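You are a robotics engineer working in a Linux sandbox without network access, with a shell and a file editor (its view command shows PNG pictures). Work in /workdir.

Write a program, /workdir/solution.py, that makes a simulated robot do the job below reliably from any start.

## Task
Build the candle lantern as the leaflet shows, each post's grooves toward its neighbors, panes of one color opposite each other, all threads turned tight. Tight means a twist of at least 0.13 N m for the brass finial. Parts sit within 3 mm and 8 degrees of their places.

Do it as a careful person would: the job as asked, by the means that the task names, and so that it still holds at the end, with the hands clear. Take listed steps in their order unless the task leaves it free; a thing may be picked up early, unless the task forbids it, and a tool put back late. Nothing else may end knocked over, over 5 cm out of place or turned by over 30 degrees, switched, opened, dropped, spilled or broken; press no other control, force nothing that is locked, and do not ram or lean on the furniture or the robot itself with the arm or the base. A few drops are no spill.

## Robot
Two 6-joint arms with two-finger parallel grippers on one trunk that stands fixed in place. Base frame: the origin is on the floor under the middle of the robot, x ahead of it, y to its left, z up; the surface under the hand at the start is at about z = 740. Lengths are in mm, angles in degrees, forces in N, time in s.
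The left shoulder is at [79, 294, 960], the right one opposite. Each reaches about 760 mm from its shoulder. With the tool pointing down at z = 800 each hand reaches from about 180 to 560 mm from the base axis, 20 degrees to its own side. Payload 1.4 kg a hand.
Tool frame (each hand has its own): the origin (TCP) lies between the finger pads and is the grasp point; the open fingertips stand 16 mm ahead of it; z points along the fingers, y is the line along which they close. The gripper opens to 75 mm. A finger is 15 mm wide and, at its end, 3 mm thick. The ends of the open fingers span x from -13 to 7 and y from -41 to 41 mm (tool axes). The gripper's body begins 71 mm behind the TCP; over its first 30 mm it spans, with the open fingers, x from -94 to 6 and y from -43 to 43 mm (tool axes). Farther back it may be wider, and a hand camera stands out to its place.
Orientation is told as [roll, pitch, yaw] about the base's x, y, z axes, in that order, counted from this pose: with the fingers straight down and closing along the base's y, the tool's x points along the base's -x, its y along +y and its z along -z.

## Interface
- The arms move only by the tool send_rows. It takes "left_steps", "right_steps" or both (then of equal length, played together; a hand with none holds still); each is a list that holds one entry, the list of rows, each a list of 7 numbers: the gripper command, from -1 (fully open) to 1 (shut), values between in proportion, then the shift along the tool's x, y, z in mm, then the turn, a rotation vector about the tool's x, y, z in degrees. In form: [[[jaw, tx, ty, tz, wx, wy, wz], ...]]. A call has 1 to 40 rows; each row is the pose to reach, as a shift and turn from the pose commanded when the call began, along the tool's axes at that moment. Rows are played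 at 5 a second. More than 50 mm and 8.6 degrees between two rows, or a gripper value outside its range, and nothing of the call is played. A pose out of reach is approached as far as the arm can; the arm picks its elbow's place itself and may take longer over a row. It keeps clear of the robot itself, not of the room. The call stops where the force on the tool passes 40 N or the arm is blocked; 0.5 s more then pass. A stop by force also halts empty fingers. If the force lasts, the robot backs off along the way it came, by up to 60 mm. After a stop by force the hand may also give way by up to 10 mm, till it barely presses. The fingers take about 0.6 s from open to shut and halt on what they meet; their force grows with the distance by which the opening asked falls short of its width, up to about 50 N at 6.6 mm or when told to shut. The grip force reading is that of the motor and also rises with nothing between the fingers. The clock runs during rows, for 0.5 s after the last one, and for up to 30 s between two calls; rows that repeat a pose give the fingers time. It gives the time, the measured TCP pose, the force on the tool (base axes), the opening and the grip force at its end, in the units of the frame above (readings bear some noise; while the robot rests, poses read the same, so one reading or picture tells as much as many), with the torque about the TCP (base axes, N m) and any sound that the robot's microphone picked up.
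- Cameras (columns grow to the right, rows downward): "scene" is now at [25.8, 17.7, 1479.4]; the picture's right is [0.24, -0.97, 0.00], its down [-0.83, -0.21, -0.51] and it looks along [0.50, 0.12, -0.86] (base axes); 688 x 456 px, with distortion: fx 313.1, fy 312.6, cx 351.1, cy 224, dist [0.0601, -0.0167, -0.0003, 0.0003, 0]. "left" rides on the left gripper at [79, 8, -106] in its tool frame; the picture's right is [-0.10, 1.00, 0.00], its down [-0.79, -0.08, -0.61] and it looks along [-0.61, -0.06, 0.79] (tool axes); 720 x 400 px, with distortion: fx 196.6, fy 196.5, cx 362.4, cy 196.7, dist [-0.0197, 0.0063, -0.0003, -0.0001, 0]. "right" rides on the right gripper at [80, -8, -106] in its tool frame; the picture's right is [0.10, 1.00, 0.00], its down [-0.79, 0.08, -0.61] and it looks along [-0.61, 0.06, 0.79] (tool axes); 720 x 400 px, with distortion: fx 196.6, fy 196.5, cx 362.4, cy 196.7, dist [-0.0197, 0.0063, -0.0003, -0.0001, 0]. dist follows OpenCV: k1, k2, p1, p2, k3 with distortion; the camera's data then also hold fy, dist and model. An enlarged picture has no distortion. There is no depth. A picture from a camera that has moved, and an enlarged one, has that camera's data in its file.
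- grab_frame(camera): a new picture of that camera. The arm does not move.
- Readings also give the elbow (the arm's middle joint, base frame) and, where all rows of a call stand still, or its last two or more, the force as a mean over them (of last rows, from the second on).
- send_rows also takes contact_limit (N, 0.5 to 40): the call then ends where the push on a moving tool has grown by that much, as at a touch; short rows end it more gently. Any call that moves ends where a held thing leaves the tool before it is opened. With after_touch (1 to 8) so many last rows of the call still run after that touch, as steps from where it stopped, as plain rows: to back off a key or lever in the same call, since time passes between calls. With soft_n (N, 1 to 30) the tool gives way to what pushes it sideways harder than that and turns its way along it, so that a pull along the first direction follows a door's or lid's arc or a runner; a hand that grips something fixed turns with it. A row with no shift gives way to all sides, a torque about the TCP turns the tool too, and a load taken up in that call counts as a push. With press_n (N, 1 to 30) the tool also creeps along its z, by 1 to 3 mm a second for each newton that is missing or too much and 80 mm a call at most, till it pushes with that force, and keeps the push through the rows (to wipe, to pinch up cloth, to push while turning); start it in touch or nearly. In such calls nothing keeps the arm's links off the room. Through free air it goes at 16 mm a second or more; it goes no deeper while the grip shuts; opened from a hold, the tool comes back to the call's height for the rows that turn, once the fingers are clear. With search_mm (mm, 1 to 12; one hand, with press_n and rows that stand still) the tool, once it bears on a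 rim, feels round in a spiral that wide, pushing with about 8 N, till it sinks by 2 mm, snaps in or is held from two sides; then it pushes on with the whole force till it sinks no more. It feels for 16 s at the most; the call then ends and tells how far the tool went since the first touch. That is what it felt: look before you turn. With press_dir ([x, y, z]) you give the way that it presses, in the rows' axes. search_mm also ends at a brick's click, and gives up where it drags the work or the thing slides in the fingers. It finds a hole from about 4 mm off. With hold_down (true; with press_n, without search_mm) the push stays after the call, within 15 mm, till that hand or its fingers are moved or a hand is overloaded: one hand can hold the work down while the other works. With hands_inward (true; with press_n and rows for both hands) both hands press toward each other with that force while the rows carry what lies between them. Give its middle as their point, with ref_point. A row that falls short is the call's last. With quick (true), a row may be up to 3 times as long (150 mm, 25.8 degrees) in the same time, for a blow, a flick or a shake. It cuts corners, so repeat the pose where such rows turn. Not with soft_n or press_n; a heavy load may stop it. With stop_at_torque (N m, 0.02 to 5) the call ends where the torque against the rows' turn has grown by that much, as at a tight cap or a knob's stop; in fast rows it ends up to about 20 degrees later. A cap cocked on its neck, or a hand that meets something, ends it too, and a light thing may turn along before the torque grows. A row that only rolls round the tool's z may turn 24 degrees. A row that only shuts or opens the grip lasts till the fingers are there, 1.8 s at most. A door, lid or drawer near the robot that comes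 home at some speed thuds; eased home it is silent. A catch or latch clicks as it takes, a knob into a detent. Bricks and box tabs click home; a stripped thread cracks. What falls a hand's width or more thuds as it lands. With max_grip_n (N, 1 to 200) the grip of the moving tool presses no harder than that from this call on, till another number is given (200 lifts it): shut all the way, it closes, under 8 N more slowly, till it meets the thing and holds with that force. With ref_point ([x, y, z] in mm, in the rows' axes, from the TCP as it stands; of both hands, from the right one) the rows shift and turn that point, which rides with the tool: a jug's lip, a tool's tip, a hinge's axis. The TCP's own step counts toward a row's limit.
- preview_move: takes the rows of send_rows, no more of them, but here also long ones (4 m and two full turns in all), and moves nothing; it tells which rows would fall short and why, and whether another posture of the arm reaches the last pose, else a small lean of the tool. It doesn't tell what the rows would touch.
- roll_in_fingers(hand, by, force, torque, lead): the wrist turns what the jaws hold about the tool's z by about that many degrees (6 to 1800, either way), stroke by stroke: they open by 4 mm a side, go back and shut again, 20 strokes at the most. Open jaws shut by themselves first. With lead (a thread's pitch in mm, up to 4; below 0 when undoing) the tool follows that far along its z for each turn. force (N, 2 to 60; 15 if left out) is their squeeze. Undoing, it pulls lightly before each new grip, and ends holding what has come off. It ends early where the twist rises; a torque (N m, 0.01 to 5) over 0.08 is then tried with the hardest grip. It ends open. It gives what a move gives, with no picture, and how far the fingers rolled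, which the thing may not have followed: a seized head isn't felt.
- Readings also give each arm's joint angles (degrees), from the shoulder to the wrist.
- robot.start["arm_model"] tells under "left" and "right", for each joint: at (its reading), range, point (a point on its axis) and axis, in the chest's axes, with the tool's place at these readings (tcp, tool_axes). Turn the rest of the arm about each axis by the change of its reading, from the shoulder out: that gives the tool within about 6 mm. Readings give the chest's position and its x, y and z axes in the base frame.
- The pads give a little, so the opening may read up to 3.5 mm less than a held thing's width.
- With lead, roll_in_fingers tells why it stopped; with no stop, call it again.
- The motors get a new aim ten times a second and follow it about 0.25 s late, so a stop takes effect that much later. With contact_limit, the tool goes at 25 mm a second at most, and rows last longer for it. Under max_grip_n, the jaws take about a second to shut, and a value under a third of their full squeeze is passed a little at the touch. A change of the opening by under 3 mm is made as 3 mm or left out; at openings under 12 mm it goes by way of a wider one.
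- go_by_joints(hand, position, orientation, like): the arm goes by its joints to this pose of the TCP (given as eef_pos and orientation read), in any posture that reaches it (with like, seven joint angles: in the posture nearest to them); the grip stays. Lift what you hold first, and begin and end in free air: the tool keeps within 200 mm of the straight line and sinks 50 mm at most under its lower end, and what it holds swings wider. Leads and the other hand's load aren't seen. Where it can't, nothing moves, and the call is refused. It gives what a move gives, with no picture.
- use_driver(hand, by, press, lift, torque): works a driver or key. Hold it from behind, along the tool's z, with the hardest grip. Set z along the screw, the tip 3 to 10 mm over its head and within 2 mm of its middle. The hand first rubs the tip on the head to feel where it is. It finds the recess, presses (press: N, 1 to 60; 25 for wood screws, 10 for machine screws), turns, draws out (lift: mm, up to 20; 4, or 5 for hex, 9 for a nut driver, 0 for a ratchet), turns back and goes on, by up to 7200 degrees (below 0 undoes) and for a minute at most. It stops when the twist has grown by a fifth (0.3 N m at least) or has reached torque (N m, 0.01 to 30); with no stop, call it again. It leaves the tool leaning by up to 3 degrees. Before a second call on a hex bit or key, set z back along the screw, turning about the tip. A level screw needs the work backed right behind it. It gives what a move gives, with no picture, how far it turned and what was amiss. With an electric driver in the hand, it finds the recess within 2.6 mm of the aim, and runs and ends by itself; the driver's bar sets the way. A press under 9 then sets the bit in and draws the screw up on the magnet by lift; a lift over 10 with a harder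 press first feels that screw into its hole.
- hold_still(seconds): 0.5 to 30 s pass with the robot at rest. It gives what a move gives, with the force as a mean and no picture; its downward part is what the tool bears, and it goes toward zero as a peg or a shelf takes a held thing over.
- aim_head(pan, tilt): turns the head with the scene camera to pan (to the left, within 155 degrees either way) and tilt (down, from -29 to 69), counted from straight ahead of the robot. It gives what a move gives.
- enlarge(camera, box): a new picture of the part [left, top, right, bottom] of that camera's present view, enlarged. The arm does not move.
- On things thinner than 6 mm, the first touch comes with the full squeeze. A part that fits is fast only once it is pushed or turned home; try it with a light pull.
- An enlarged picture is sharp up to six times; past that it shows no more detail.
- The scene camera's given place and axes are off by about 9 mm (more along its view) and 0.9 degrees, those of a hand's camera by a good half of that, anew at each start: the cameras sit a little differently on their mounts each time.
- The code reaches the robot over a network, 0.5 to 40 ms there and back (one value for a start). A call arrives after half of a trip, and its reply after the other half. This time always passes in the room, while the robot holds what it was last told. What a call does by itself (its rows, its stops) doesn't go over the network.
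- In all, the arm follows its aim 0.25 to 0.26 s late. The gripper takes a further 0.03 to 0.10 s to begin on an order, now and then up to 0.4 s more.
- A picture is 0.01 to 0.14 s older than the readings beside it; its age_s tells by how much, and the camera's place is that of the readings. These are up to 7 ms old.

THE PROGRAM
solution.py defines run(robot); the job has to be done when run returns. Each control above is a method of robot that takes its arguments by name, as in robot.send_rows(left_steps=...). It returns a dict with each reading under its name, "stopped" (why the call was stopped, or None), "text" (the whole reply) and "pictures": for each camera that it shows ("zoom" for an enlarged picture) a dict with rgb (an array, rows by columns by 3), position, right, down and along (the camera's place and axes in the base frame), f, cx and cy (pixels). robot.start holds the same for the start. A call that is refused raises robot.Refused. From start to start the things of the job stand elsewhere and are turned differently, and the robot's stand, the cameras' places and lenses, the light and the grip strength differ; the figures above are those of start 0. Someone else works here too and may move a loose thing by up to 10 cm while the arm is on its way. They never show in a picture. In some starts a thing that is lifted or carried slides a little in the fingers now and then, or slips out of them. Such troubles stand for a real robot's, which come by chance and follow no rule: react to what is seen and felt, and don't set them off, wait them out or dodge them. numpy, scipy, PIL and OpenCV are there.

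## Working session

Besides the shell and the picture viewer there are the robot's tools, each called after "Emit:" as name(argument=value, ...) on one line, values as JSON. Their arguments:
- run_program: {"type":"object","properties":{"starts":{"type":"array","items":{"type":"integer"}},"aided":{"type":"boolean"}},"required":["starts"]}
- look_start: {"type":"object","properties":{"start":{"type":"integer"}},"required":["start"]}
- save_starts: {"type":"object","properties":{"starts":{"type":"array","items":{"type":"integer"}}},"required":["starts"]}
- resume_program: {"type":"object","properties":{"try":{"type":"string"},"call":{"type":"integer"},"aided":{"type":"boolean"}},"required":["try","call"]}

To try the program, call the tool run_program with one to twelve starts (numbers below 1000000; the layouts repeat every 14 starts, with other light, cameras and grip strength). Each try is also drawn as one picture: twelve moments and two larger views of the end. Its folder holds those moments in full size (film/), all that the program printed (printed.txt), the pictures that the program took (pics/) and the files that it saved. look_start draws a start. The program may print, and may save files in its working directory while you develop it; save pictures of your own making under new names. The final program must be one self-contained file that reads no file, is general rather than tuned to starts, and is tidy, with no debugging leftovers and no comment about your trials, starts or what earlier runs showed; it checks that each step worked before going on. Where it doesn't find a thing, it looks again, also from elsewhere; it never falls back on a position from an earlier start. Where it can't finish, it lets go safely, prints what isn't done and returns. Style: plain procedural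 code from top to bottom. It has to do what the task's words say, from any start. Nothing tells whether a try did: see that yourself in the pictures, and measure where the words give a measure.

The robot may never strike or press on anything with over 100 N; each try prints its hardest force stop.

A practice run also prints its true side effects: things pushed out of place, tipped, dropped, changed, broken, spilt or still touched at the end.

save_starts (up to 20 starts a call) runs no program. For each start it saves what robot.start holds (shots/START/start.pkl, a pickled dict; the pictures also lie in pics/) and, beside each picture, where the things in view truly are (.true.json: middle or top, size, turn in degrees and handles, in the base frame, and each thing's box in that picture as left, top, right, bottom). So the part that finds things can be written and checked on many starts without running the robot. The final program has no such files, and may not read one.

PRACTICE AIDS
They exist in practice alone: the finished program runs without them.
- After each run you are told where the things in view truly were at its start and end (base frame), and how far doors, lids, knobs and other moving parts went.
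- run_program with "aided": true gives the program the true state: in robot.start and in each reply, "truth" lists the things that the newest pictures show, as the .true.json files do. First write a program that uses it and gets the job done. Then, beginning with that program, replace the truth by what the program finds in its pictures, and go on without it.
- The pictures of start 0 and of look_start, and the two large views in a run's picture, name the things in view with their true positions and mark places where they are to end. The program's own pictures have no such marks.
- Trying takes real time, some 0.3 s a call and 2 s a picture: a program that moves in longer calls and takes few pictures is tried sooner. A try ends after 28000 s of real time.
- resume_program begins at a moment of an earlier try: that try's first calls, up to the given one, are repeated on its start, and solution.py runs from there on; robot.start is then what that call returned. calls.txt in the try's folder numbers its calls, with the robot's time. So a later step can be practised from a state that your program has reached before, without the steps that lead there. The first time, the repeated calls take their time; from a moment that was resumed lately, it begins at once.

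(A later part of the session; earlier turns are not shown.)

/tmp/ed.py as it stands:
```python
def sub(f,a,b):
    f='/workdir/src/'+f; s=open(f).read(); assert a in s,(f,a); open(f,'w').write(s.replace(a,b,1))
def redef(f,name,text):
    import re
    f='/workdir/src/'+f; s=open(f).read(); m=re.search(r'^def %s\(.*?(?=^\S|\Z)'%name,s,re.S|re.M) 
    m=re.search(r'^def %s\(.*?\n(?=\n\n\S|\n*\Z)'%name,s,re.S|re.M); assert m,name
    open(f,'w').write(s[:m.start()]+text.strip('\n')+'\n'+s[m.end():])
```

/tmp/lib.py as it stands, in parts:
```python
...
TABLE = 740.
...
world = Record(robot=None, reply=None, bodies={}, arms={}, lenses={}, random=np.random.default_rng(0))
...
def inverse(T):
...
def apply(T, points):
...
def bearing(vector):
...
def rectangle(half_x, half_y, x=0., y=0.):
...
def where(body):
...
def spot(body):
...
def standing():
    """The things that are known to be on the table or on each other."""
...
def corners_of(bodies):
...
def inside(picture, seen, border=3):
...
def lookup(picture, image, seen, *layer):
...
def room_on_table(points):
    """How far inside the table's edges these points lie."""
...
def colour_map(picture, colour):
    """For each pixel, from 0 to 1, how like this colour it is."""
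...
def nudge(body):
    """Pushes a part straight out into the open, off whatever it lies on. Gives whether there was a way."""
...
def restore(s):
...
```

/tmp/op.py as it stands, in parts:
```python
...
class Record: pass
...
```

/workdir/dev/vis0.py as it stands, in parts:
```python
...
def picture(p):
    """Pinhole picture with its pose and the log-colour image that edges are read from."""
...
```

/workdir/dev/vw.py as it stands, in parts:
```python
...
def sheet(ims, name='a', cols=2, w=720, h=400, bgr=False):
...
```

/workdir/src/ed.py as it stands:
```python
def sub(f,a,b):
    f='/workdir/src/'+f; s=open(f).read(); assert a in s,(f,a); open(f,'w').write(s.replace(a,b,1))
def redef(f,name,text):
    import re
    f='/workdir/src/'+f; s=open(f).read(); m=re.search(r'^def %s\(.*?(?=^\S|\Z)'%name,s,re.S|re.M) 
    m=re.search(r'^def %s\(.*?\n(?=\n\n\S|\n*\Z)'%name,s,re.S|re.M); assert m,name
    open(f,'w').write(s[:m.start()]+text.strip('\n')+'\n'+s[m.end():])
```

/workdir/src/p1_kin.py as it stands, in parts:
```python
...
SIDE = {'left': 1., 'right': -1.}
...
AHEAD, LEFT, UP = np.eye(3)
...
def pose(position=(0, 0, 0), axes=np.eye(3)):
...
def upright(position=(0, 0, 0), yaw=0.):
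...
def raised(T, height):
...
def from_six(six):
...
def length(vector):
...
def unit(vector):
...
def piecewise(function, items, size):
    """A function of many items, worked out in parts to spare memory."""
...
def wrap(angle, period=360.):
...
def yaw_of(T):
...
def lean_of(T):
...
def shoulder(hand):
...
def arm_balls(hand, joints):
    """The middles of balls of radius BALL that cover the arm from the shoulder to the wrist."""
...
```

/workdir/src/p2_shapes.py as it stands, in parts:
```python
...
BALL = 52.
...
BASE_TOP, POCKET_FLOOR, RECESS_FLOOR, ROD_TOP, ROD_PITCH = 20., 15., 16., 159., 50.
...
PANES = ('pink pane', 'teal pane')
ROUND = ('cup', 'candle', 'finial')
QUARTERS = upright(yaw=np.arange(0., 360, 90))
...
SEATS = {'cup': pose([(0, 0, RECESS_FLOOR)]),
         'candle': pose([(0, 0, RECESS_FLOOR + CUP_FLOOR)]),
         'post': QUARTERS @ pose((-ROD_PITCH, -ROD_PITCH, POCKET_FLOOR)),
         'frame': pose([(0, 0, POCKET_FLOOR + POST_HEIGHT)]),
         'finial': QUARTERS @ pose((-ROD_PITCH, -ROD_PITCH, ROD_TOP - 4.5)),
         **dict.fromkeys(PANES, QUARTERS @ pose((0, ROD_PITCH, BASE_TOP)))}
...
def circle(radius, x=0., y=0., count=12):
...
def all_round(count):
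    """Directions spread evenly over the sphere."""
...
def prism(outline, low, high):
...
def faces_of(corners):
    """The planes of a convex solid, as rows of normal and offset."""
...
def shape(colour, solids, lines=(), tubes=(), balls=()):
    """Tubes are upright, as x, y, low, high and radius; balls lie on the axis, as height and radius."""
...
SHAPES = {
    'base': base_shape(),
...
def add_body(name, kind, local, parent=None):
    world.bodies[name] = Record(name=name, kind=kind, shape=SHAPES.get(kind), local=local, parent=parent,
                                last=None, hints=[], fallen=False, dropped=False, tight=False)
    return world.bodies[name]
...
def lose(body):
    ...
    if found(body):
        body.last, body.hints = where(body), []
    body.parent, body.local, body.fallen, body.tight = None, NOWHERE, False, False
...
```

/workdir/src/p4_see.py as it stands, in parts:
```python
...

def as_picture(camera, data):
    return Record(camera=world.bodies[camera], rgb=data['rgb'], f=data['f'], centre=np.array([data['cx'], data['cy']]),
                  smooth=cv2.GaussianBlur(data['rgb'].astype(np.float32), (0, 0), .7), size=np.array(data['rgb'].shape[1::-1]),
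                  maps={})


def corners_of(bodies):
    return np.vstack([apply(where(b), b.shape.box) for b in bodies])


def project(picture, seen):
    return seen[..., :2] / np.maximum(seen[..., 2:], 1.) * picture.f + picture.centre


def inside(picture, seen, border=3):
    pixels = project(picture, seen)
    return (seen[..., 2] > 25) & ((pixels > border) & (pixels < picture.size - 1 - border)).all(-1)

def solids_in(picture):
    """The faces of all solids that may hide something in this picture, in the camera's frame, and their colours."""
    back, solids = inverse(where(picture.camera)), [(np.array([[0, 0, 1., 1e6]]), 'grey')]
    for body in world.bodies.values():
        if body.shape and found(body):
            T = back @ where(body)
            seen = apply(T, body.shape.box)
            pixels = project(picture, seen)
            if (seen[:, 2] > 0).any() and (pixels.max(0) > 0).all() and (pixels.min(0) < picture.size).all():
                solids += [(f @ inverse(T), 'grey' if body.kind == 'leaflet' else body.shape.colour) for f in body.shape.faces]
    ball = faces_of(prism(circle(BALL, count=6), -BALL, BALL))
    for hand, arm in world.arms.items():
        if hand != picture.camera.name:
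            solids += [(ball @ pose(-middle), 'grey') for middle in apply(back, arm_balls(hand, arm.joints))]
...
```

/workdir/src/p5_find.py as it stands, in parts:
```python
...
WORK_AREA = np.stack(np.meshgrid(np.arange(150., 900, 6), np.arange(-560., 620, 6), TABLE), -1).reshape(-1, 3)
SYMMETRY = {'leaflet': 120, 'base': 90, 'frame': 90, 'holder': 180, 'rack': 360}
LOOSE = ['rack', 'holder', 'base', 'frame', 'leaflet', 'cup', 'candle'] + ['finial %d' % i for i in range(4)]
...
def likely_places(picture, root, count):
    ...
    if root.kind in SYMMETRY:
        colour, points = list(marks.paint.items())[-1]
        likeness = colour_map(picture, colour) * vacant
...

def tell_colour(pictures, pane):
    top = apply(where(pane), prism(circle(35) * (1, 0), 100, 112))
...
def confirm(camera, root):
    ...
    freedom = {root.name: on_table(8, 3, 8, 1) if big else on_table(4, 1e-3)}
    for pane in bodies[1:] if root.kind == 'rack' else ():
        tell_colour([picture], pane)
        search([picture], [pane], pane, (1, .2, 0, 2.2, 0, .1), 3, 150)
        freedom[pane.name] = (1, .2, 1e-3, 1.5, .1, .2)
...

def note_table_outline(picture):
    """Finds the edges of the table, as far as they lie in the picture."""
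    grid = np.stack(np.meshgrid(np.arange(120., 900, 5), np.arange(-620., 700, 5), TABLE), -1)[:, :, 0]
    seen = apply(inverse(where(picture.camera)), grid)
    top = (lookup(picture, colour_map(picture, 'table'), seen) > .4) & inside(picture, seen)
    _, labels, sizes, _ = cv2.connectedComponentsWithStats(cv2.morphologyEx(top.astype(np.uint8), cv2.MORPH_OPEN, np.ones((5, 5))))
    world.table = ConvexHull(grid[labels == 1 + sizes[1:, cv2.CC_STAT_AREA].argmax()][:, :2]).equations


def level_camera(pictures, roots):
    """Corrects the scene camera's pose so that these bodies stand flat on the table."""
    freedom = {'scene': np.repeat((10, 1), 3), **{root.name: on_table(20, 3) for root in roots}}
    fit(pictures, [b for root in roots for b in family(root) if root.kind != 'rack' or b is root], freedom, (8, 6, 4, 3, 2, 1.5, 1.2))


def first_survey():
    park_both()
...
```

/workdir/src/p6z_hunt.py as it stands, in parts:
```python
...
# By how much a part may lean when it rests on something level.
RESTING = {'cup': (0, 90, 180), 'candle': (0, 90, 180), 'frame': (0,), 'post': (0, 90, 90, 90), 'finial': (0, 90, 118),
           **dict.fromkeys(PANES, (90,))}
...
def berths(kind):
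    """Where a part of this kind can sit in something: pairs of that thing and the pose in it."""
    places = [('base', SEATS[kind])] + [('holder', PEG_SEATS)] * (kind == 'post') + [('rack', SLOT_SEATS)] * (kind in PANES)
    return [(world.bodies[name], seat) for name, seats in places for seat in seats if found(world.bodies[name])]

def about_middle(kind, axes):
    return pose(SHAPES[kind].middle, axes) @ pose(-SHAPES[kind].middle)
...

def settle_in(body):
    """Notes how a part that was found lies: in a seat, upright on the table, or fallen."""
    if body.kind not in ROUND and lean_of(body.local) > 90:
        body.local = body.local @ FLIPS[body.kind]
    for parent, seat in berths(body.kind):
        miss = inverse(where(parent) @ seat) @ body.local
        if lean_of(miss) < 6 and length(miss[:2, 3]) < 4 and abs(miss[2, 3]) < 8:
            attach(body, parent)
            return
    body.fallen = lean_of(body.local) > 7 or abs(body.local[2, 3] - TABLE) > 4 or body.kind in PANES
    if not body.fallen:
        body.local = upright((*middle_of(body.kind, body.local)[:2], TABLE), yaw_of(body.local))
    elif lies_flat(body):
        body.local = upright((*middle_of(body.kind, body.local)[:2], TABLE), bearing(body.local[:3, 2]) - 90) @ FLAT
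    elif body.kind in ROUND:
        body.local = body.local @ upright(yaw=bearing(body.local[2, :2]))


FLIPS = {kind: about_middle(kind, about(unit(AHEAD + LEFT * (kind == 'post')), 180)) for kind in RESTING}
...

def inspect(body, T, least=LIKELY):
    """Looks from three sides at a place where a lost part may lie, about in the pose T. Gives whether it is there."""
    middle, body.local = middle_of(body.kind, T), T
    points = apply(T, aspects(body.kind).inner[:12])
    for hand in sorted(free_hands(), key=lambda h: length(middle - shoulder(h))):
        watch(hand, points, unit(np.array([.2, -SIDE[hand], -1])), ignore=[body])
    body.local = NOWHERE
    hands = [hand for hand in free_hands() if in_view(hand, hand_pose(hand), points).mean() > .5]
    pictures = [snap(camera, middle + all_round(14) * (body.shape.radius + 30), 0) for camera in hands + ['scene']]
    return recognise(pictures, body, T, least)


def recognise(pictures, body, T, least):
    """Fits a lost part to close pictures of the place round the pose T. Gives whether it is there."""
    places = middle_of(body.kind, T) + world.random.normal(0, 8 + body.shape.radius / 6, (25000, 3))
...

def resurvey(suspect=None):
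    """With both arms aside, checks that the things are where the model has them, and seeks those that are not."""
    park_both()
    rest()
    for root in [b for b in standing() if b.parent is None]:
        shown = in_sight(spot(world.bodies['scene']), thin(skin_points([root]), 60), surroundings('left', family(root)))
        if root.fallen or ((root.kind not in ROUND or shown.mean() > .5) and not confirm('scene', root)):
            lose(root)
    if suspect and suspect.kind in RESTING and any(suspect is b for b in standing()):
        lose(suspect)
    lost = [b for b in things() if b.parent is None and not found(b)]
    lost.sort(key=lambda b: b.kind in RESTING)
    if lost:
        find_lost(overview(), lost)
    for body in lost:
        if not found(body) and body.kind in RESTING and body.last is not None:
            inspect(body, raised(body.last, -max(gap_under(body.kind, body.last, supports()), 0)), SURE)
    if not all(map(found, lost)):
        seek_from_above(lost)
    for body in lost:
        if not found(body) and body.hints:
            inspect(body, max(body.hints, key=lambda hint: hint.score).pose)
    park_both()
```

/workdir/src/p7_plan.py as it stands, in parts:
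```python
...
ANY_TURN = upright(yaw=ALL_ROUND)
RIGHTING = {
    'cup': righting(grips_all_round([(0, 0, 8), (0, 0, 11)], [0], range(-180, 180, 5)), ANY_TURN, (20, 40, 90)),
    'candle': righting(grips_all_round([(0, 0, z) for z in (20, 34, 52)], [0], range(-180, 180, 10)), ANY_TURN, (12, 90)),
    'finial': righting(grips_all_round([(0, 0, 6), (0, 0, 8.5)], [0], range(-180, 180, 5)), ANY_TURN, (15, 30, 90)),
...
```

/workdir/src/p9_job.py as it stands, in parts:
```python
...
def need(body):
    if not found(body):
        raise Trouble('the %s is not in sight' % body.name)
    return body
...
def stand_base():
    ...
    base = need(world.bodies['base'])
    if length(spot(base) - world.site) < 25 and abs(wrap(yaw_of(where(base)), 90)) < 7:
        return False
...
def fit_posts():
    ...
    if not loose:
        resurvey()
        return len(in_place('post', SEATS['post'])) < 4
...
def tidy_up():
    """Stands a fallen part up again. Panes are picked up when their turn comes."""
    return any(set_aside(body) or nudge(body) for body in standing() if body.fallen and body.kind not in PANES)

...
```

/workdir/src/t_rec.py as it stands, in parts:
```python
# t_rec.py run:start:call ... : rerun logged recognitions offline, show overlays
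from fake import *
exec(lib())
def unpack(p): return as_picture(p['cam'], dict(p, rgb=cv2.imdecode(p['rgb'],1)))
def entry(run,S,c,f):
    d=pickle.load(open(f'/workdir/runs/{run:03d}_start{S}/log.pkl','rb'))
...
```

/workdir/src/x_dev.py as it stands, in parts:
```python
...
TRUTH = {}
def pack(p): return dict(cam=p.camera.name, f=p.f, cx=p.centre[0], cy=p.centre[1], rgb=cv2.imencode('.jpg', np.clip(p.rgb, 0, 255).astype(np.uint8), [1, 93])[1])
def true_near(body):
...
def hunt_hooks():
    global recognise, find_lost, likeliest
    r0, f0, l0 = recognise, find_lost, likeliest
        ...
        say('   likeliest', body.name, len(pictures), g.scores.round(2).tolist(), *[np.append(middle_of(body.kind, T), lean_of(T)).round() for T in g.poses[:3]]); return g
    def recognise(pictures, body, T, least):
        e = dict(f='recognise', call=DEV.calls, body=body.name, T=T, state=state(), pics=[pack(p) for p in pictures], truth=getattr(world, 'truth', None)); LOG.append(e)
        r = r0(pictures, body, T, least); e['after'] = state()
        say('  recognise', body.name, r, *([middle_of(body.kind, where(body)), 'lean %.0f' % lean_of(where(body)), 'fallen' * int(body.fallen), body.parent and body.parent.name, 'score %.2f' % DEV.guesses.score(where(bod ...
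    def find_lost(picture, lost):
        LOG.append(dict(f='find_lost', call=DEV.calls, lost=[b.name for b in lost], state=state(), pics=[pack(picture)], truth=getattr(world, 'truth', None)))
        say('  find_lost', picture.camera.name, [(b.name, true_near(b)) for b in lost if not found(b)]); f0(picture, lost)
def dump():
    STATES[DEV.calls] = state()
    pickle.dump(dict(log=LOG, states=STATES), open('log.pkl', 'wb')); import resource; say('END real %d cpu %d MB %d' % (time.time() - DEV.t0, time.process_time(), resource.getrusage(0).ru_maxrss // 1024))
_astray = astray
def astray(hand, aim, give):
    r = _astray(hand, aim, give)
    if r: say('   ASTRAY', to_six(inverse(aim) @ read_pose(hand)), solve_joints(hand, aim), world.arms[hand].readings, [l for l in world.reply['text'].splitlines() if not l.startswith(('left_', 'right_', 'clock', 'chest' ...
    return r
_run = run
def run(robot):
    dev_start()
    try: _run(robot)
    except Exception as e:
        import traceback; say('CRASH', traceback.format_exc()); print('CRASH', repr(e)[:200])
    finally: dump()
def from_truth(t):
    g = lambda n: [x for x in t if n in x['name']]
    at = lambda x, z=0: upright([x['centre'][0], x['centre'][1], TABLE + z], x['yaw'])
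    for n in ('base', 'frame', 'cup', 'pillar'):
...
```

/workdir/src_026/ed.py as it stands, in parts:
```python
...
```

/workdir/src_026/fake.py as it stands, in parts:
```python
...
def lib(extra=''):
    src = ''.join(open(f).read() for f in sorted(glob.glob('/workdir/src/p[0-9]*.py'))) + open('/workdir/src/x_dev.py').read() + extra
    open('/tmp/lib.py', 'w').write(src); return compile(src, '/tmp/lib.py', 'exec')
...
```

View /workdir/v/p.png

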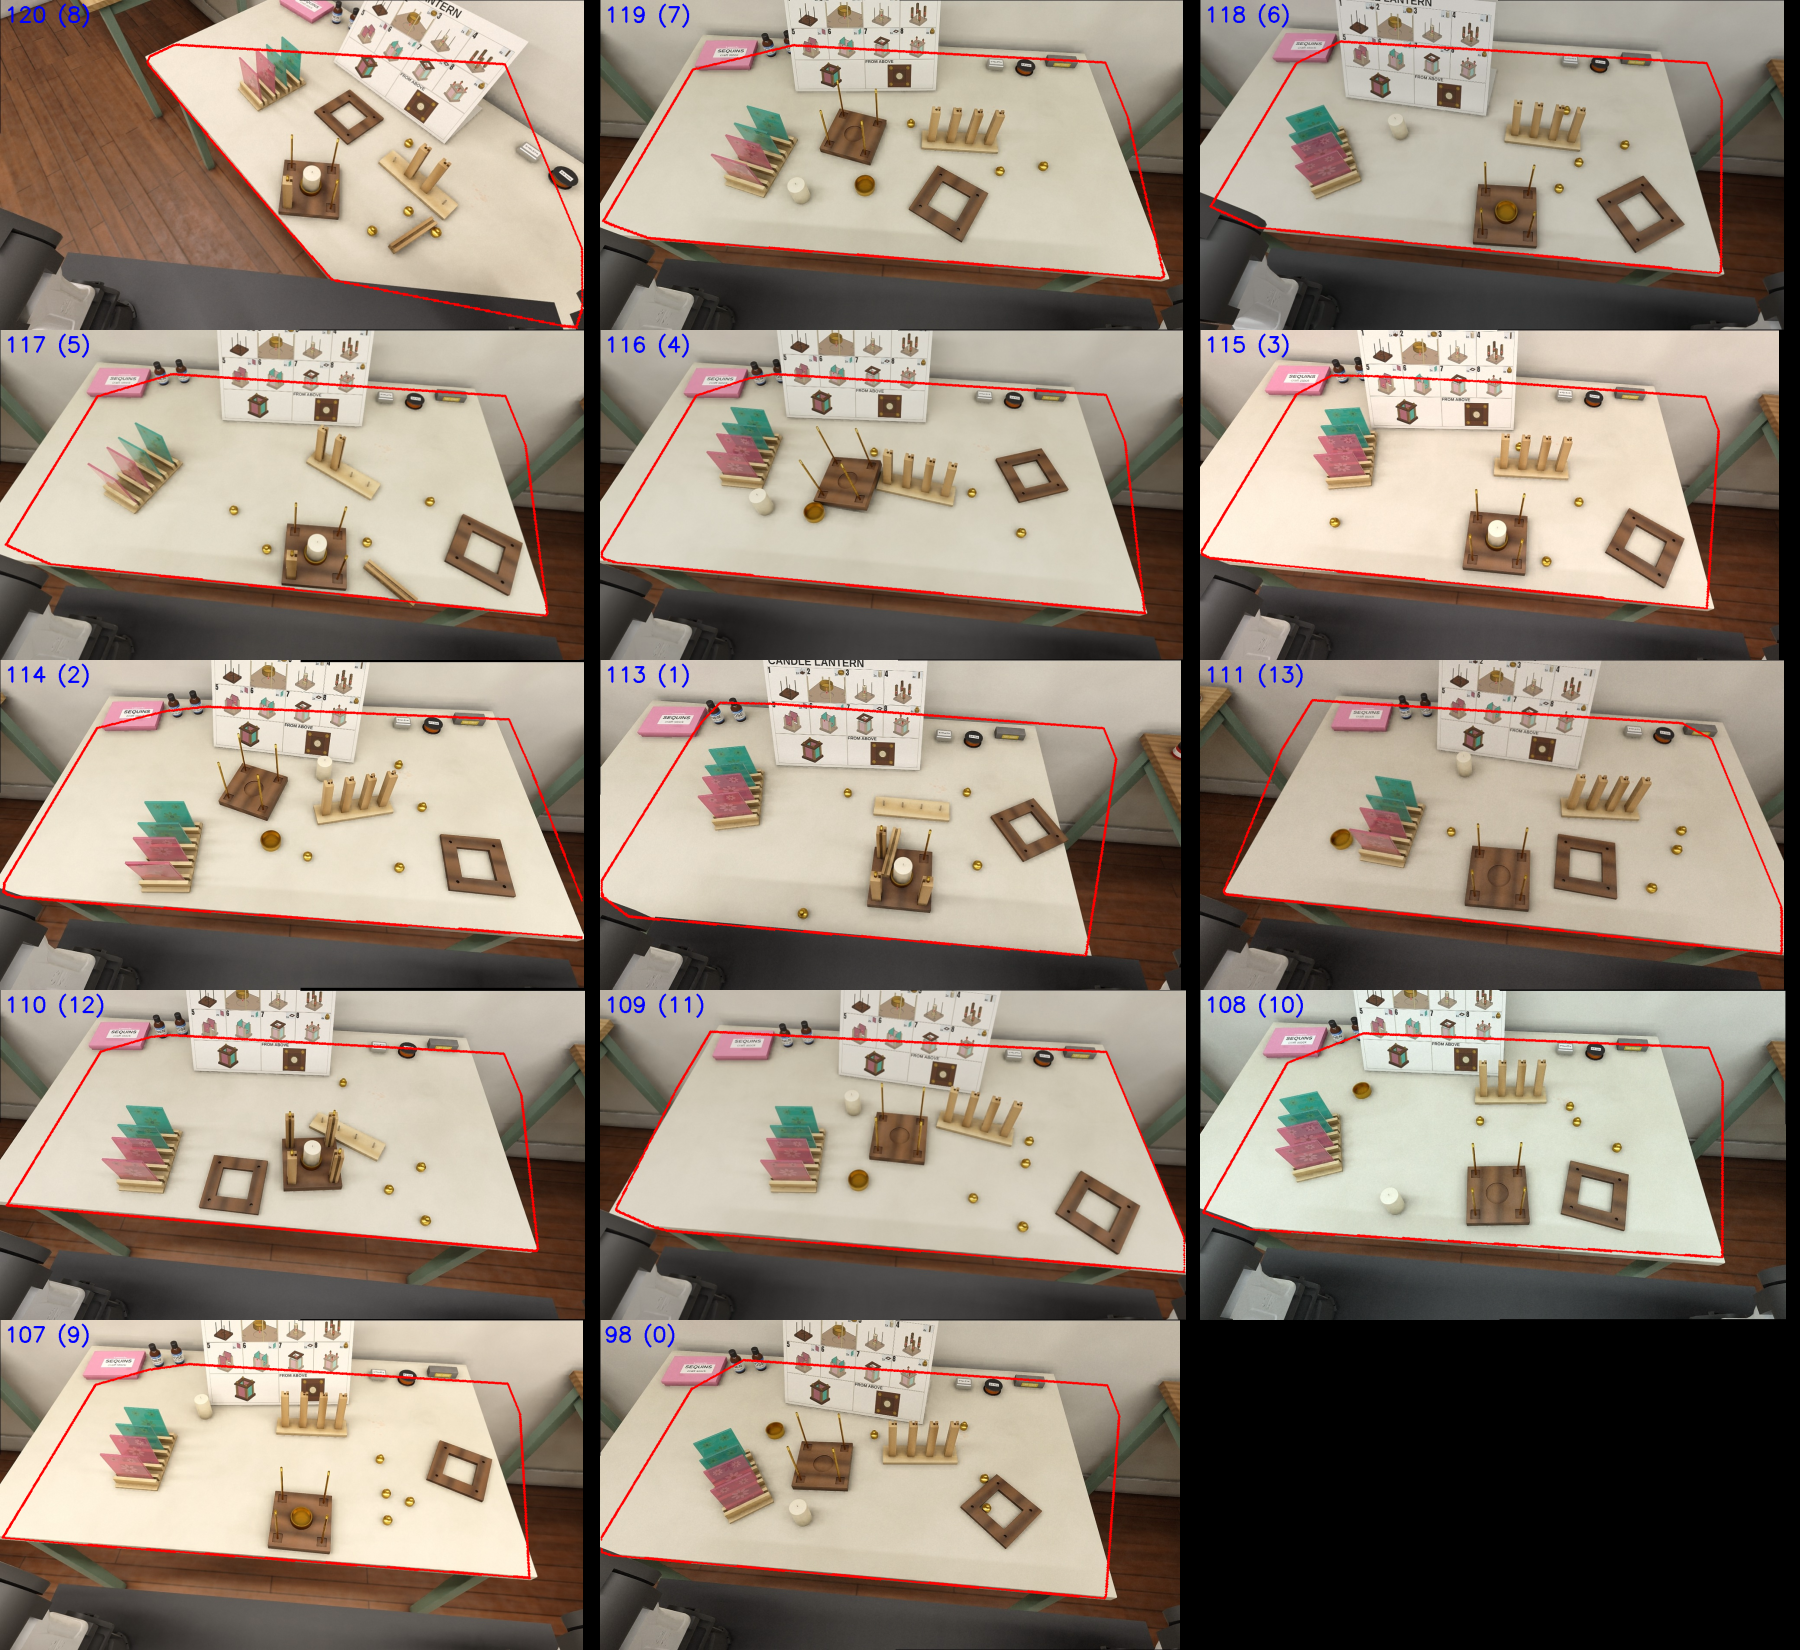

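```bash
cd /workdir/src; cat > /tmp/e.py <<'E'
from ed import *
redef('p5_find.py','note_table_outline','''
def note_table_outline(picture):
    """Finds the table's near edge, and its sides close behind that, where it stands out against the floor."""
    grid = np.stack(np.meshgrid(np.arange(120., 900, 5), np.arange(-620., 700, 5), TABLE), -1)[:, :, 0]
    seen = apply(inverse(where(picture.camera)), grid)
    top = (lookup(picture, colour_map(picture, 'table'), seen) > .4) & inside(picture, seen)
    _, labels, sizes, _ = cv2.connectedComponentsWithStats(cv2.morphologyEx(top.astype(np.uint8), cv2.MORPH_OPEN, np.ones((5, 5))))
    points = grid[labels == 1 + sizes[1:, cv2.CC_STAT_AREA].argmax()][:, :2]
    edges = ConvexHull(points).equations
    depths = -(edges[:, :2] @ points.T + edges[:, 2:])
    near = ((depths < 15).sum(1) * (edges[:, 0] < -.5)).argmax()
    along = edges[near, 1::-1] * (1, -1)
    sides = points[depths[near] < 280] @ along
    rectangle_ = [(*along, -sides.max()), (*-along, sides.min()), -edges[near] - (0, 0, WORK_DEPTH)]
    world.table = np.vstack([rectangle_, edges[depths.max(1) > 0]])
'''.replace("    rectangle_ = [(*along, -sides.max()), (*-along, sides.min()), -edges[near] - (0, 0, WORK_DEPTH)]\n    world.table = np.vstack([rectangle_, edges[depths.max(1) > 0]])","    world.table = np.vstack([edges, (*along, -sides.max()), (*-along, sides.min()), -edges[near] - (0, 0, WORK_DEPTH)])"))
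sub('p5_find.py',"SYMMETRY = {","WORK_DEPTH = 560.\nSYMMETRY = {")
E
python3 - < /tmp/e.py; cat > t_tab3.py <<'E'
from t_tab2 import *
ims=[]; done=set()
for n in sorted(O,reverse=True):
    restore(O[n]['state']); p=unpack(O[n]['pic']); world.table = ConvexHull(rectangle(170, 400, 500, 50)).equations; note_table_outline(p); far=world.table[-1]
    dep=lambda P:(P[...,:2]@far[:2]+far[2]+WORK_DEPTH)
    print(n%14,n,'yaw %.1f right %.0f left %.0f near %.0f'%(bearing(far[:2]),world.table[-2,2],world.table[-3,2],-far[2]-WORK_DEPTH),'leaflet %.0f'%dep(spot(world.bodies['leaflet'])),'deepest %.0f'%max(dep(corners_of([b])).max() for b in standing() if b.kind!='leaflet'),'room %.0f'%min(room_on_table(spot(b)) for b in standing() if b.kind!='leaflet'))
    if n%14 not in done: ims.append(outline_on(p,n))
    done.add(n%14)
sheet(ims,'p',3,w=500,h=275)
E
python3 t_tab3.py | sort -n; grep -h "recognise pane.*True" /workdir/runs/050_start119/trace.txt | head -3
```

```text
0 98 yaw 0.9 right -468 left -691 near 228 leaflet 484 deepest 455 room 120
1 113 yaw 0.7 right -403 left -692 near 187 leaflet 488 deepest 417 room 31
1 85 yaw 0.8 right -416 left -691 near 195 leaflet 487 deepest 415 room 30
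1 99 yaw -0.3 right -428 left -698 near 182 leaflet 490 deepest 422 room 34
2 100 yaw 0.6 right -575 left -692 near 240 leaflet 487 deepest 457 room 56
2 114 yaw -0.0 right -575 left -695 near 230 leaflet 485 deepest 457 room 53
2 86 yaw 0.6 right -575 left -692 near 239 leaflet 485 deepest 455 room 53
3 101 yaw -0.4 right -468 left -698 near 231 leaflet 476 deepest 407 room 62
3 115 yaw -0.0 right -460 left -695 near 230 leaflet 479 deepest 408 room 68
3 87 yaw 0.8 right -467 left -692 near 227 leaflet 480 deepest 408 room 67
4 102 yaw 0.6 right -515 left -692 near 230 leaflet 520 deepest 424 room 157
4 116 yaw -0.0 right -520 left -695 near 225 leaflet 521 deepest 421 room 157
4 88 yaw 0.6 right -515 left -692 near 215 leaflet -215 deepest 424 room 108
5 117 yaw -0.3 right -519 left -698 near 226 leaflet 513 deepest 386 room 24
5 89 yaw 0.6 right -515 left -692 near 215 leaflet 513 deepest 382 room 24
6 104 yaw 0.6 right -470 left -692 near 220 leaflet 410 deepest 426 room 101
6 118 yaw -0.7 right -472 left -701 near 244 leaflet 408 deepest 425 room 83
7 105 yaw 0.3 right -563 left -694 near 222 leaflet 517 deepest 392 room 124
7 119 yaw 0.6 right -570 left -693 near 230 leaflet 518 deepest 393 room 126
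7 91 yaw -0.0 right -575 left -695 near 245 leaflet 519 deepest 393 room 125
8 120 yaw -45.0 right -194 left -979 near 184 leaflet 498 deepest 414 room 31
9 107 yaw 1.1 right -520 left -690 near 270 leaflet 506 deepest 412 room 89
9 93 yaw 0.3 right -513 left -694 near 287 leaflet 502 deepest 409 room 42
10 108 yaw 0.3 right -473 left -693 near 237 leaflet 524 deepest 454 room 71
10 94 yaw 0.8 right -467 left -691 near 218 leaflet 525 deepest 453 room 93
11 109 yaw -0.0 right -615 left -680 near 230 leaflet 491 deepest 391 room 67
12 110 yaw -0.2 right -509 left -697 near 267 leaflet 506 deepest 464 room 44
12 96 yaw -0.0 right -520 left -695 near 280 leaflet 505 deepest 464 room 32
13 111 yaw -0.6 right -617 left -630 near 219 leaflet 489 deepest 433 room 99
13 97 yaw 0.3 right -622 left -634 near 217 leaflet 490 deepest 433 room 110
 694 1011s   recognise pane 0 True [730.  577.6 773.9] lean 87 fallen None score 0.81 TRUE []
 734 1070s   recognise pane 0 True [795.4 567.9 747.5] lean 88 fallen None score 0.72 TRUE []
 754 1100s   recognise pane 0 True [727.4 569.3 782.6] lean 52 fallen None score 0.70 TRUE []
```

View /workdir/v/p.png

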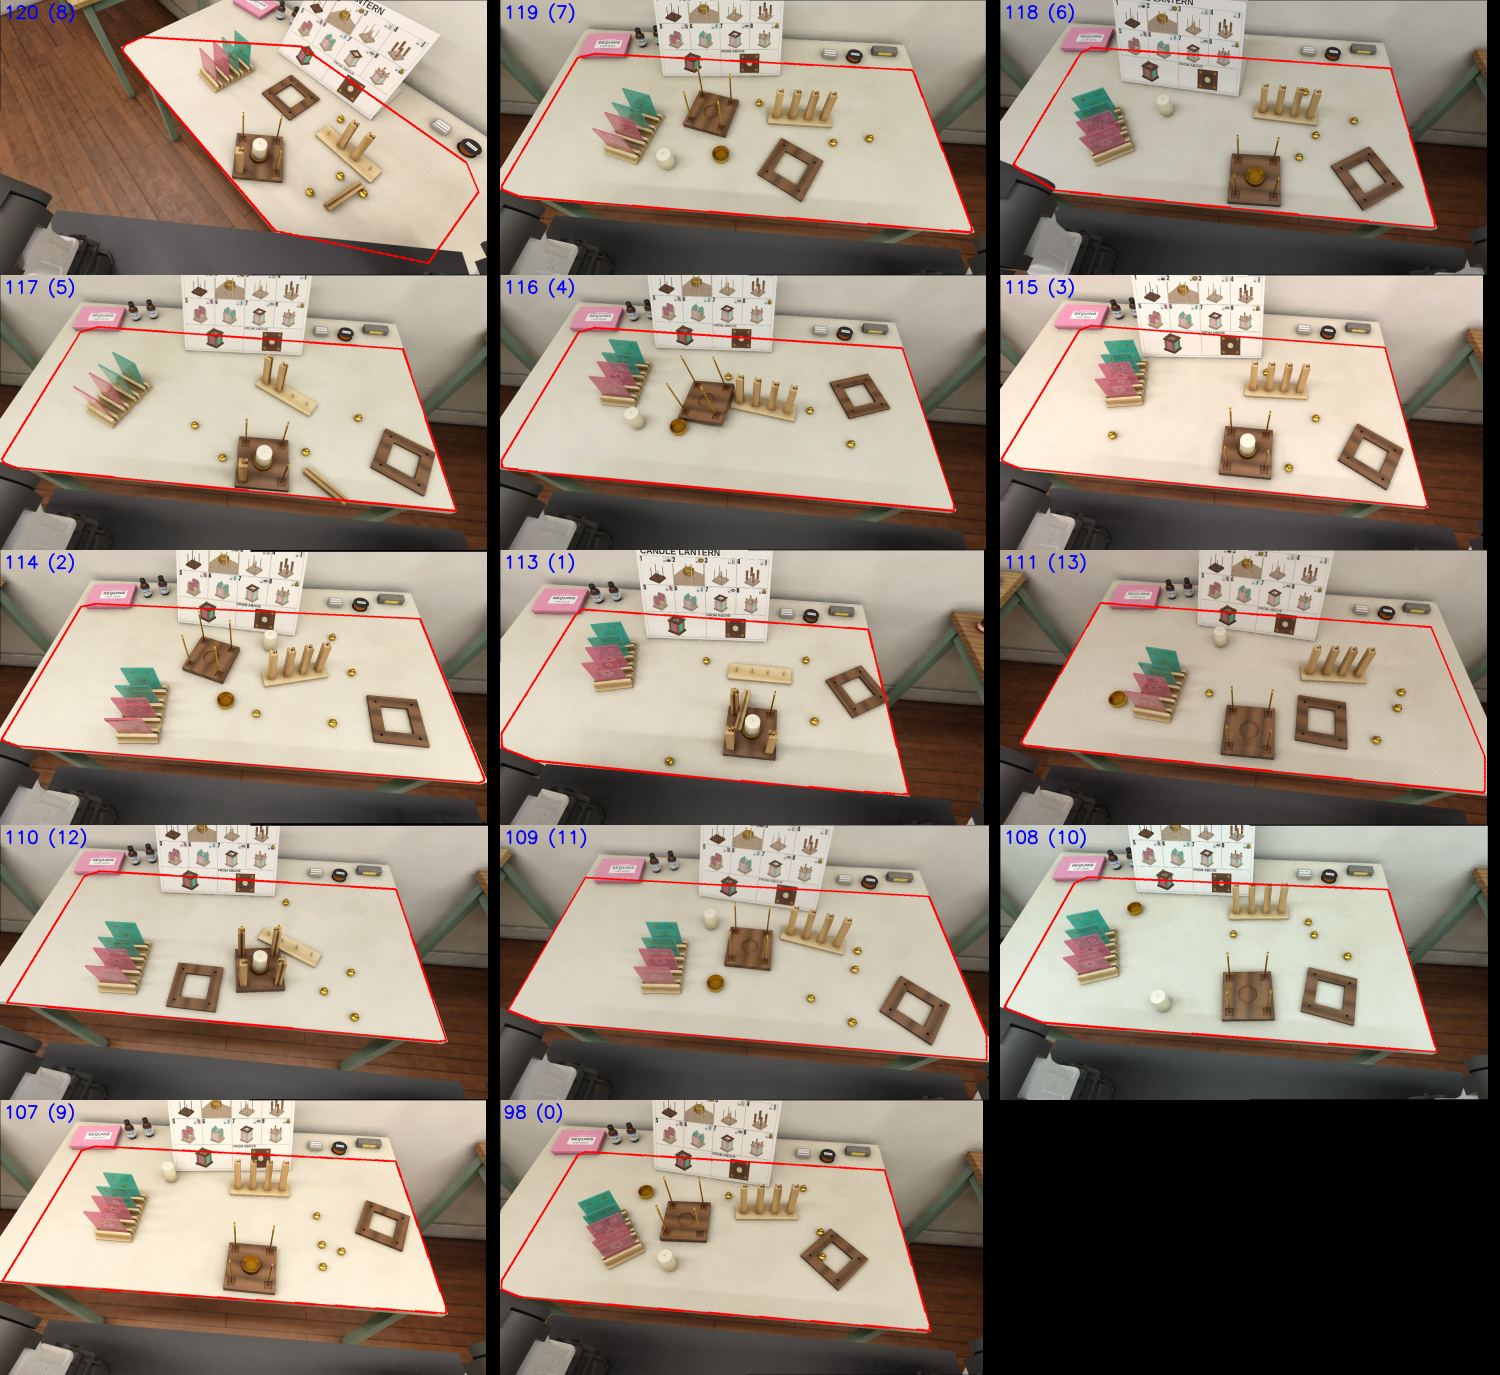

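```bash
cd /workdir/src
cat > /tmp/e.py <<'E'
from ed import *
# pictures remember how the robot stood
redef('p4_see.py','as_picture','''
def as_picture(camera, data):
    return Record(camera=world.bodies[camera], rgb=data['rgb'], f=data['f'], centre=np.array([data['cx'], data['cy']]),
                  smooth=cv2.GaussianBlur(data['rgb'].astype(np.float32), (0, 0), .7), size=np.array(data['rgb'].shape[1::-1]),
                  maps={}, robot=robot_solids(camera))


def robot_solids(camera):
    """The faces of the hands and the arms as they stand now, in a camera's frame."""
    back, ball, solids = inverse(where(world.bodies[camera])), faces_of(prism(circle(BALL, count=6), -BALL, BALL)), []
    for hand, arm in world.arms.items():
        solids += [faces @ inverse(back @ hand_pose(hand)) for faces in arm.body.shape.faces]
        if hand != camera:
            solids += [ball @ pose(-middle) for middle in apply(back, arm_balls(hand, arm.joints))]
    return solids
''')
redef('p4_see.py','solids_in','''
def solids_in(picture):
    """The faces of all solids that may hide something in this picture, in the camera's frame, and their colours."""
    back, solids = inverse(where(picture.camera)), [(faces, 'grey') for faces in picture.robot]
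    for body in filter(found, things()):
        T = back @ where(body)
        seen = apply(T, body.shape.box)
        pixels = project(picture, seen)
        if (seen[:, 2] > 0).any() and (pixels.max(0) > 0).all() and (pixels.min(0) < picture.size).all():
            solids += [(f @ inverse(T), 'grey' if body.kind == 'leaflet' else body.shape.colour) for f in body.shape.faces]
    faces, colours = zip(*solids)
    return stack_faces(faces).astype(np.float32), np.array(colours)
''')
redef('p5_find.py','tell_colour','''
def tell_colours(picture, panes):
    """Of the four panes in the rack, those two are the pink ones that look most so."""
    def pinkness(pane):
        top = apply(inverse(where(picture.camera)) @ where(pane), prism(circle(35) * (1, 0), 100, 112))
        return lookup(picture, colour_map(picture, 'pink') - colour_map(picture, 'teal'), top).sum()

    for i, pane in enumerate(sorted(panes, key=pinkness, reverse=True)):
        pane.kind, pane.shape = PANES[i // 2], SHAPES[PANES[i // 2]]
''')
sub('p5_find.py',"""    for pane in bodies[1:] if root.kind == 'rack' else ():
        tell_colour([picture], pane)
""","""    panes = [b for b in bodies if b.parent is world.bodies['rack']]
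    if len(panes) == 4:
        tell_colours(picture, panes)
    for pane in panes:
""")
sub('p5_find.py',"colour, points = list(marks.paint.items())[-1]","colour, points = list(marks.paint.items())[0 if root.kind == 'base' else -1]")
sub('p2_shapes.py',"last=None, hints=[], fallen","last=None, hints=[], sought=False, fallen")
sub('p2_shapes.py',"body.last, body.hints = where(body), []","body.last, body.hints, body.sought = where(body), [], False")
f='p6z_hunt.py'
sub(f,"'frame': (0,), 'post'","'frame': (0,), 'base': (0,), 'post'")
sub(f,"[('base', SEATS[kind])]","[('base', SEATS.get(kind, ()))]")
sub(f,'''def about_middle(kind, axes):''','''def may_fall(body):
    return body.kind in RESTING and (body.kind != 'base' or body.dropped)


def about_middle(kind, axes):''')
redef(f,'likeliest','''
def likeliest(pictures, body, places, count):
    """The poses of a lost part that explain the pictures best, and their scores: random guesses, bred for some rounds.

    It also gives the likeliest of the poses in which the part would sit in something.
    """
    kind, heights, found_clues = body.kind, supports(), [clues(picture, body.shape.colour) for picture in pictures]
    turns = [*QUARTERS, *upright(BASE_TOP * UP - POCKET_FLOOR * UP, ALL_ROUND)] if kind == 'post' else QUARTERS
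    seats = np.array([where(parent) @ seat @ turn for parent, seat in berths(kind) for turn in turns] + [NOWHERE])
    near = max(body.shape.radius / 4, 12)

    def lowered(T):
        return piecewise(lambda part: raised(part, -gap_under(kind, part, heights)), T, 2000)

    def score(T, blur):
        seated = cKDTree(middle_of(kind, seats)).query(middle_of(kind, T))[0] < 5
        unlikely = np.minimum(np.abs(gap_under(kind, T, heights)) / (20 if len(pictures) == 1 else 80), .15 if len(pictures) > 1 else 1)
        return np.mean([evidence(clue, kind, T, blur) for clue in found_clues], 0) - unlikely * ~seated

    def fittest(T, scores, groups, each):
        """The best few of each of the best groups of like poses."""
        marks, chosen = np.hstack([middle_of(kind, T), T[:, :3, 2] * near]), []
        left = np.argsort(-scores)
        while len(left) and len(chosen) < groups:
            like = length(marks[left] - marks[left[0]]) < near
            chosen.append(left[like][:each])
            left = left[~like]
        return np.concatenate(chosen)

    T = np.concatenate([seats, lowered(random_poses(kind, places))])
    for step, groups, blur in ((1, 120, 10), (.7, 60, 10), (.5, 30, 10), (.35, 20, 10), (.25, 12, 3), (.15, 10, 3), (.1, 8, 3), (.06, 8, 3)):
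        T = T[fittest(T, piecewise(lambda part: score(part, blur), T, 2000), groups, 3)]
        parents = T[world.random.integers(len(T), size=3000)]
        sixes = world.random.normal(0, step, (3000, 6)) * np.repeat((7, 14), 3) * (world.random.uniform(size=(3000, 6)) < .6)
        middles = middle_of(kind, parents)
        children = pose(middles) @ from_six(sixes) @ pose(-middles) @ parents
        T = np.concatenate([T, children[:1500], lowered(children[1500:])])
    scores = piecewise(lambda part: score(part, 3), T, 2000)
    best = fittest(T, scores, count, 1)
    return Record(poses=T[best], scores=scores[best], seat=seats[(score(seats, 10) + score(seats, 3)).argmax()],
                  score=lambda pose_: score(pose_[None], 3)[0])
''')
redef(f,'settle_in','''
def settle_in(body):
    """Notes how a part that was found lies: in a seat, upright on the table, or fallen."""
    if body.kind not in ROUND + ('base',) and lean_of(body.local) > 90:
        body.local = body.local @ FLIPS[body.kind]
    for parent, seat in berths(body.kind):
        miss = inverse(where(parent) @ seat) @ body.local
        if lean_of(miss) < 6 and length(miss[:2, 3]) < 4 and abs(miss[2, 3]) < 8:
            attach(body, parent)
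            return
    body.fallen = lean_of(body.local) > 7 or np.abs(corners_of([body])[:4, 2] - TABLE).max() > 5.5 or body.kind in PANES
    if not body.fallen:
        body.local = upright((*middle_of(body.kind, body.local)[:2], TABLE), yaw_of(body.local))
    elif lies_flat(body):
        body.local = upright((*middle_of(body.kind, body.local)[:2], TABLE), bearing(body.local[:3, 2]) - 90) @ FLAT
    elif body.kind in ROUND:
        body.local = body.local @ upright(yaw=bearing(body.local[2, :2]))
''')
redef(f,'inspect','''
def inspect(body, T, least=LIKELY):
    """Looks from three sides at a place where a lost part may lie, about in the pose T. Gives whether it is there."""
    middle, points = middle_of(body.kind, T), apply(T, aspects(body.kind).inner[:12])
    region = middle + all_round(14) * (body.shape.radius + 30)
    before, body.local = snap('scene', region, 0), T
    for hand in sorted(free_hands(), key=lambda h: length(middle - shoulder(h))):
        watch(hand, points, unit(np.array([.2, -SIDE[hand], -1])), ignore=[body])
    body.local = NOWHERE
    pictures = [snap(hand, region, 0) for hand in free_hands() if in_view(hand, hand_pose(hand), points).mean() > .5]
    seen = apply(inverse(where(before.camera)), np.vstack([points, region]))
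    pictures.append(max(snap('scene', region, 0), before, key=lambda picture: unhidden(stack_faces(picture.robot), seen).sum()))
    return recognise(pictures, body, T, least)
''')
redef(f,'recognise','''
def recognise(pictures, body, T, least):
    """Fits a lost part to close pictures of the place round the pose T. Gives whether it is there."""
    def fitted(guess, freedom, bonus):
        body.local = guess
        share = fit(pictures, [body], {body.name: freedom}, (4, 3, 2, 1.5)).overall
        return Record(pose=body.local, share=share, score=guesses.score(body.local) + bonus)

    places = middle_of(body.kind, T) + world.random.normal(0, 8 + body.shape.radius / 6, (25000, 3))
    guesses = likeliest(pictures, body, places, 4)
    alike = QUARTERS if body.kind == 'post' else [pose(), FLIPS[body.kind]] if body.kind in ROUND else [pose()]
    fits = [fitted(guess @ turn, np.repeat((3, 4), 3), 0) for guess in guesses.poses[guesses.scores > guesses.scores[0] - .25] for turn in alike]
    if guesses.score(guesses.seat) > max(LIKELY, guesses.scores[0] - .35):
        fits += [fitted(guesses.seat @ turn, on_table(.3, 2, 1, .3), .25) for turn in (QUARTERS if body.kind == 'post' else [pose()])]
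    best = max(fits, key=lambda f: f.score + f.share)
    body.local = best.pose
    if body.kind == 'candle':
        body.local = max(best.pose, best.pose @ FLIPS['candle'], key=lambda T: wick_shows(pictures, T))
    if best.score > least + .2 * (len(pictures) == 1) and best.share > .35 and room_on_table(middle_of(body.kind, best.pose)) > -5:
        settle_in(body)
    else:
        body.local = NOWHERE
        body.hints.append(best)
    return found(body)
''')
redef(f,'find_lost','''
def find_lost(picture, lost, leads=()):
    """Looks for lost things all over a picture, and inspects the places where parts may lie, the likeliest first."""
    leads = list(leads)
    for body in [b for b in lost if not found(b)]:
        if not may_fall(body):
            find(picture, body)
            continue
        places = world.random.uniform(WORK_AREA.min(0), WORK_AREA.max(0), (200000, 3))
        if body.last is not None:
            places[:60000] = middle_of(body.kind, body.last) + world.random.normal(0, 80, (60000, 3))
        places[:, 2], reach = TABLE, 660 + body.shape.radius / 2
        places = places[(distance_to_arms(places) < reach) & (room_on_table(places) > -10)]
        places = np.vstack([places[inside(picture, apply(inverse(where(picture.camera)), places), -40)][:90000], places[:1]])
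        guesses = likeliest([picture], body, places, 8)
        leads += [(score, body, T) for score, T in zip(guesses.scores, guesses.poses) if score > LIKELY and distance_to_arms(middle_of(body.kind, T)) < reach]
    tried = []
    for _, body, T in sorted(leads, key=lambda lead: -lead[0]):
        place = middle_of(body.kind, T)
        before = [p for kind, p in tried if kind == body.kind]
        if not found(body) and len(before) < (2 if body.sought else 5) and all(length(place - p) > 30 for p in before):
            tried.append((body.kind, place))
            inspect(body, T, SURE)
''')
redef(f,'resurvey','''
def resurvey(suspect=None):
    """With both arms aside, checks that the things are where the model has them, and seeks those that are not.

    A thing that stays hidden is not sought in earnest again until it is needed.
    """
    park_both()
    rest()
    for root in [b for b in standing() if b.parent is None]:
        shown = in_sight(spot(world.bodies['scene']), thin(skin_points([root]), 60), surroundings('left', family(root)))
        if root.fallen or ((root.kind not in ROUND or shown.mean() > .5) and not confirm('scene', root)):
            lose(root)
    if suspect:
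        suspect.sought = False
        if may_fall(suspect) and any(suspect is b for b in standing()):
            lose(suspect)
    lost = sorted((b for b in things() if b.parent is None and not found(b)), key=may_fall)
    wanted = [b for b in lost if not b.sought]
    if lost:
        traces = [b for b in wanted if may_fall(b) and b.last is not None]
        find_lost(overview(), lost, [(SURE, b, raised(b.last, -max(gap_under(b.kind, b.last, supports()), 0))) for b in traces])
    if not all(map(found, wanted)):
        seek_from_above(wanted)
    for body in wanted:
        if not found(body) and body.hints and (body is suspect or body.dropped):
            inspect(body, max(body.hints, key=lambda hint: hint.score).pose)
        body.sought = not found(body)
    park_both()
''')
sub('p7_plan.py',"RIGHTING = {\n","RIGHTING = {\n    'base': righting(HANDLING['base'].grasps, [pose()], ()),\n")
f='p9_job.py'
sub(f,"is not in sight' % body.name)","is not in sight' % body.name, body)")
sub(f,"and abs(wrap(yaw_of(where(base)), 90)) < 7:","and abs(wrap(yaw_of(where(base)), 90)) < 7 and not (base.dropped or base.fallen):")
sub(f,"""    return any(set_aside(body) or nudge(body) for body in standing() if body.fallen and body.kind not in PANES)""","""    if world.bodies['base'].fallen:
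        return stand_base()
    return any(set_aside(body) or nudge(body) for body in standing() if body.fallen and body.kind not in PANES)""")
f='x_dev.py'
sub(f,"def find_lost(picture, lost):","def find_lost(picture, lost, *a):"); sub(f,"f0(picture, lost)","f0(picture, lost, *a)")
sub(f,"def pack(p): return dict(cam=p.camera.name,","def pack(p): return dict(robot=p.robot, cam=p.camera.name,")
sub('t_rec.py',"def unpack(p): return as_picture(p['cam'], dict(p, rgb=cv2.imdecode(p['rgb'],1)))","def unpack(p):\n    q=as_picture(p['cam'], dict(p, rgb=cv2.imdecode(p['rgb'],1))); q.robot=p.get('robot',q.robot); return q")
E
python3 - < /tmp/e.py; sed -n 1,45p p3_move.py | sed -n 19,45p; grep -n "def lean_of" -A4 p1_kin.py; grep -n "def piecewise" -A4 p1_kin.py; grep -n "def stack_faces" -A4 p3_move.py; sed -n 312,330p p3_move.py
```

```text
def note_readings():
    for hand, arm in world.arms.items():
        joints = solve_joints(hand, read_pose(hand))
        if np.isnan(joints).any():
            joints = np.delete(world.reply[hand + '_joint angles'], 2)
        arm.readings, arm.joints = joints, true_joints(hand, joints, arm.errors)
        arm.opening = world.reply[hand + '_grip_width']
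        arm.force = np.array(world.reply[hand + '_force'])
        arm.body.local = tool_at(hand, arm.joints)
        arm.body.shape = hand_shape(SIDE[hand], round(max(arm.opening, 0)))


def hand_pose(hand):
    return world.arms[hand].body.local


def aim_of(hand):
    """The true pose that the arm was last told to take."""
    arm = world.arms[hand]
    readings = solve_joints(hand, arm.aim)
    return hand_pose(hand) if np.isnan(readings).any() else tool_at(hand, true_joints(hand, readings, arm.errors))


def load_of(hand):
    return next((b for b in things() if b.parent is world.arms[hand].grip), None)


115:def lean_of(T):
116-    return np.degrees(np.arccos(np.clip(T[..., 2, 2], -1, 1)))
117-
118-
119-def bearing(vector):
102:def piecewise(function, items, size):
103-    """A function of many items, worked out in parts to spare memory."""
104-    return np.concatenate([function(items[i:i + size]) for i in range(0, max(len(items), 1), size)])
105-
106-
127:def stack_faces(faces):
128-    most = max(len(f) for f in faces)
129-    return np.array([f[np.arange(most) % len(f)] for f in faces])
130-
131-
def begin(robot):
    world.robot, world.reply = robot, robot.start
    world.bodies.clear()
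    for camera, picture in robot.start['pictures'].items():
        world.lenses[camera] = Record(size=np.array(picture['rgb'].shape[1::-1]), f=picture['f'],
                                      centre=np.array([picture['cx'], picture['cy']]), k1=picture.get('dist', [0])[0],
                                      table=np.array([210., 205., 185.]))
    for hand in SIDE:
        body = add_body(hand + ' hand', 'hand', read_pose(hand))
        mount = inverse(read_pose(hand)) @ camera_pose(robot.start['pictures'][hand])
        add_body(hand, 'camera', mount, body)
        world.arms[hand] = Record(body=body, grip=add_body(hand + ' grip', 'grip', pose(), body), mount=mount,
                                  aim=read_pose(hand), rests=1, jaw=-1., calibrated=False, goal=None, tries=0,
                                  errors=arm_errors(hand, ERROR_MEAN))
    note_readings()
```

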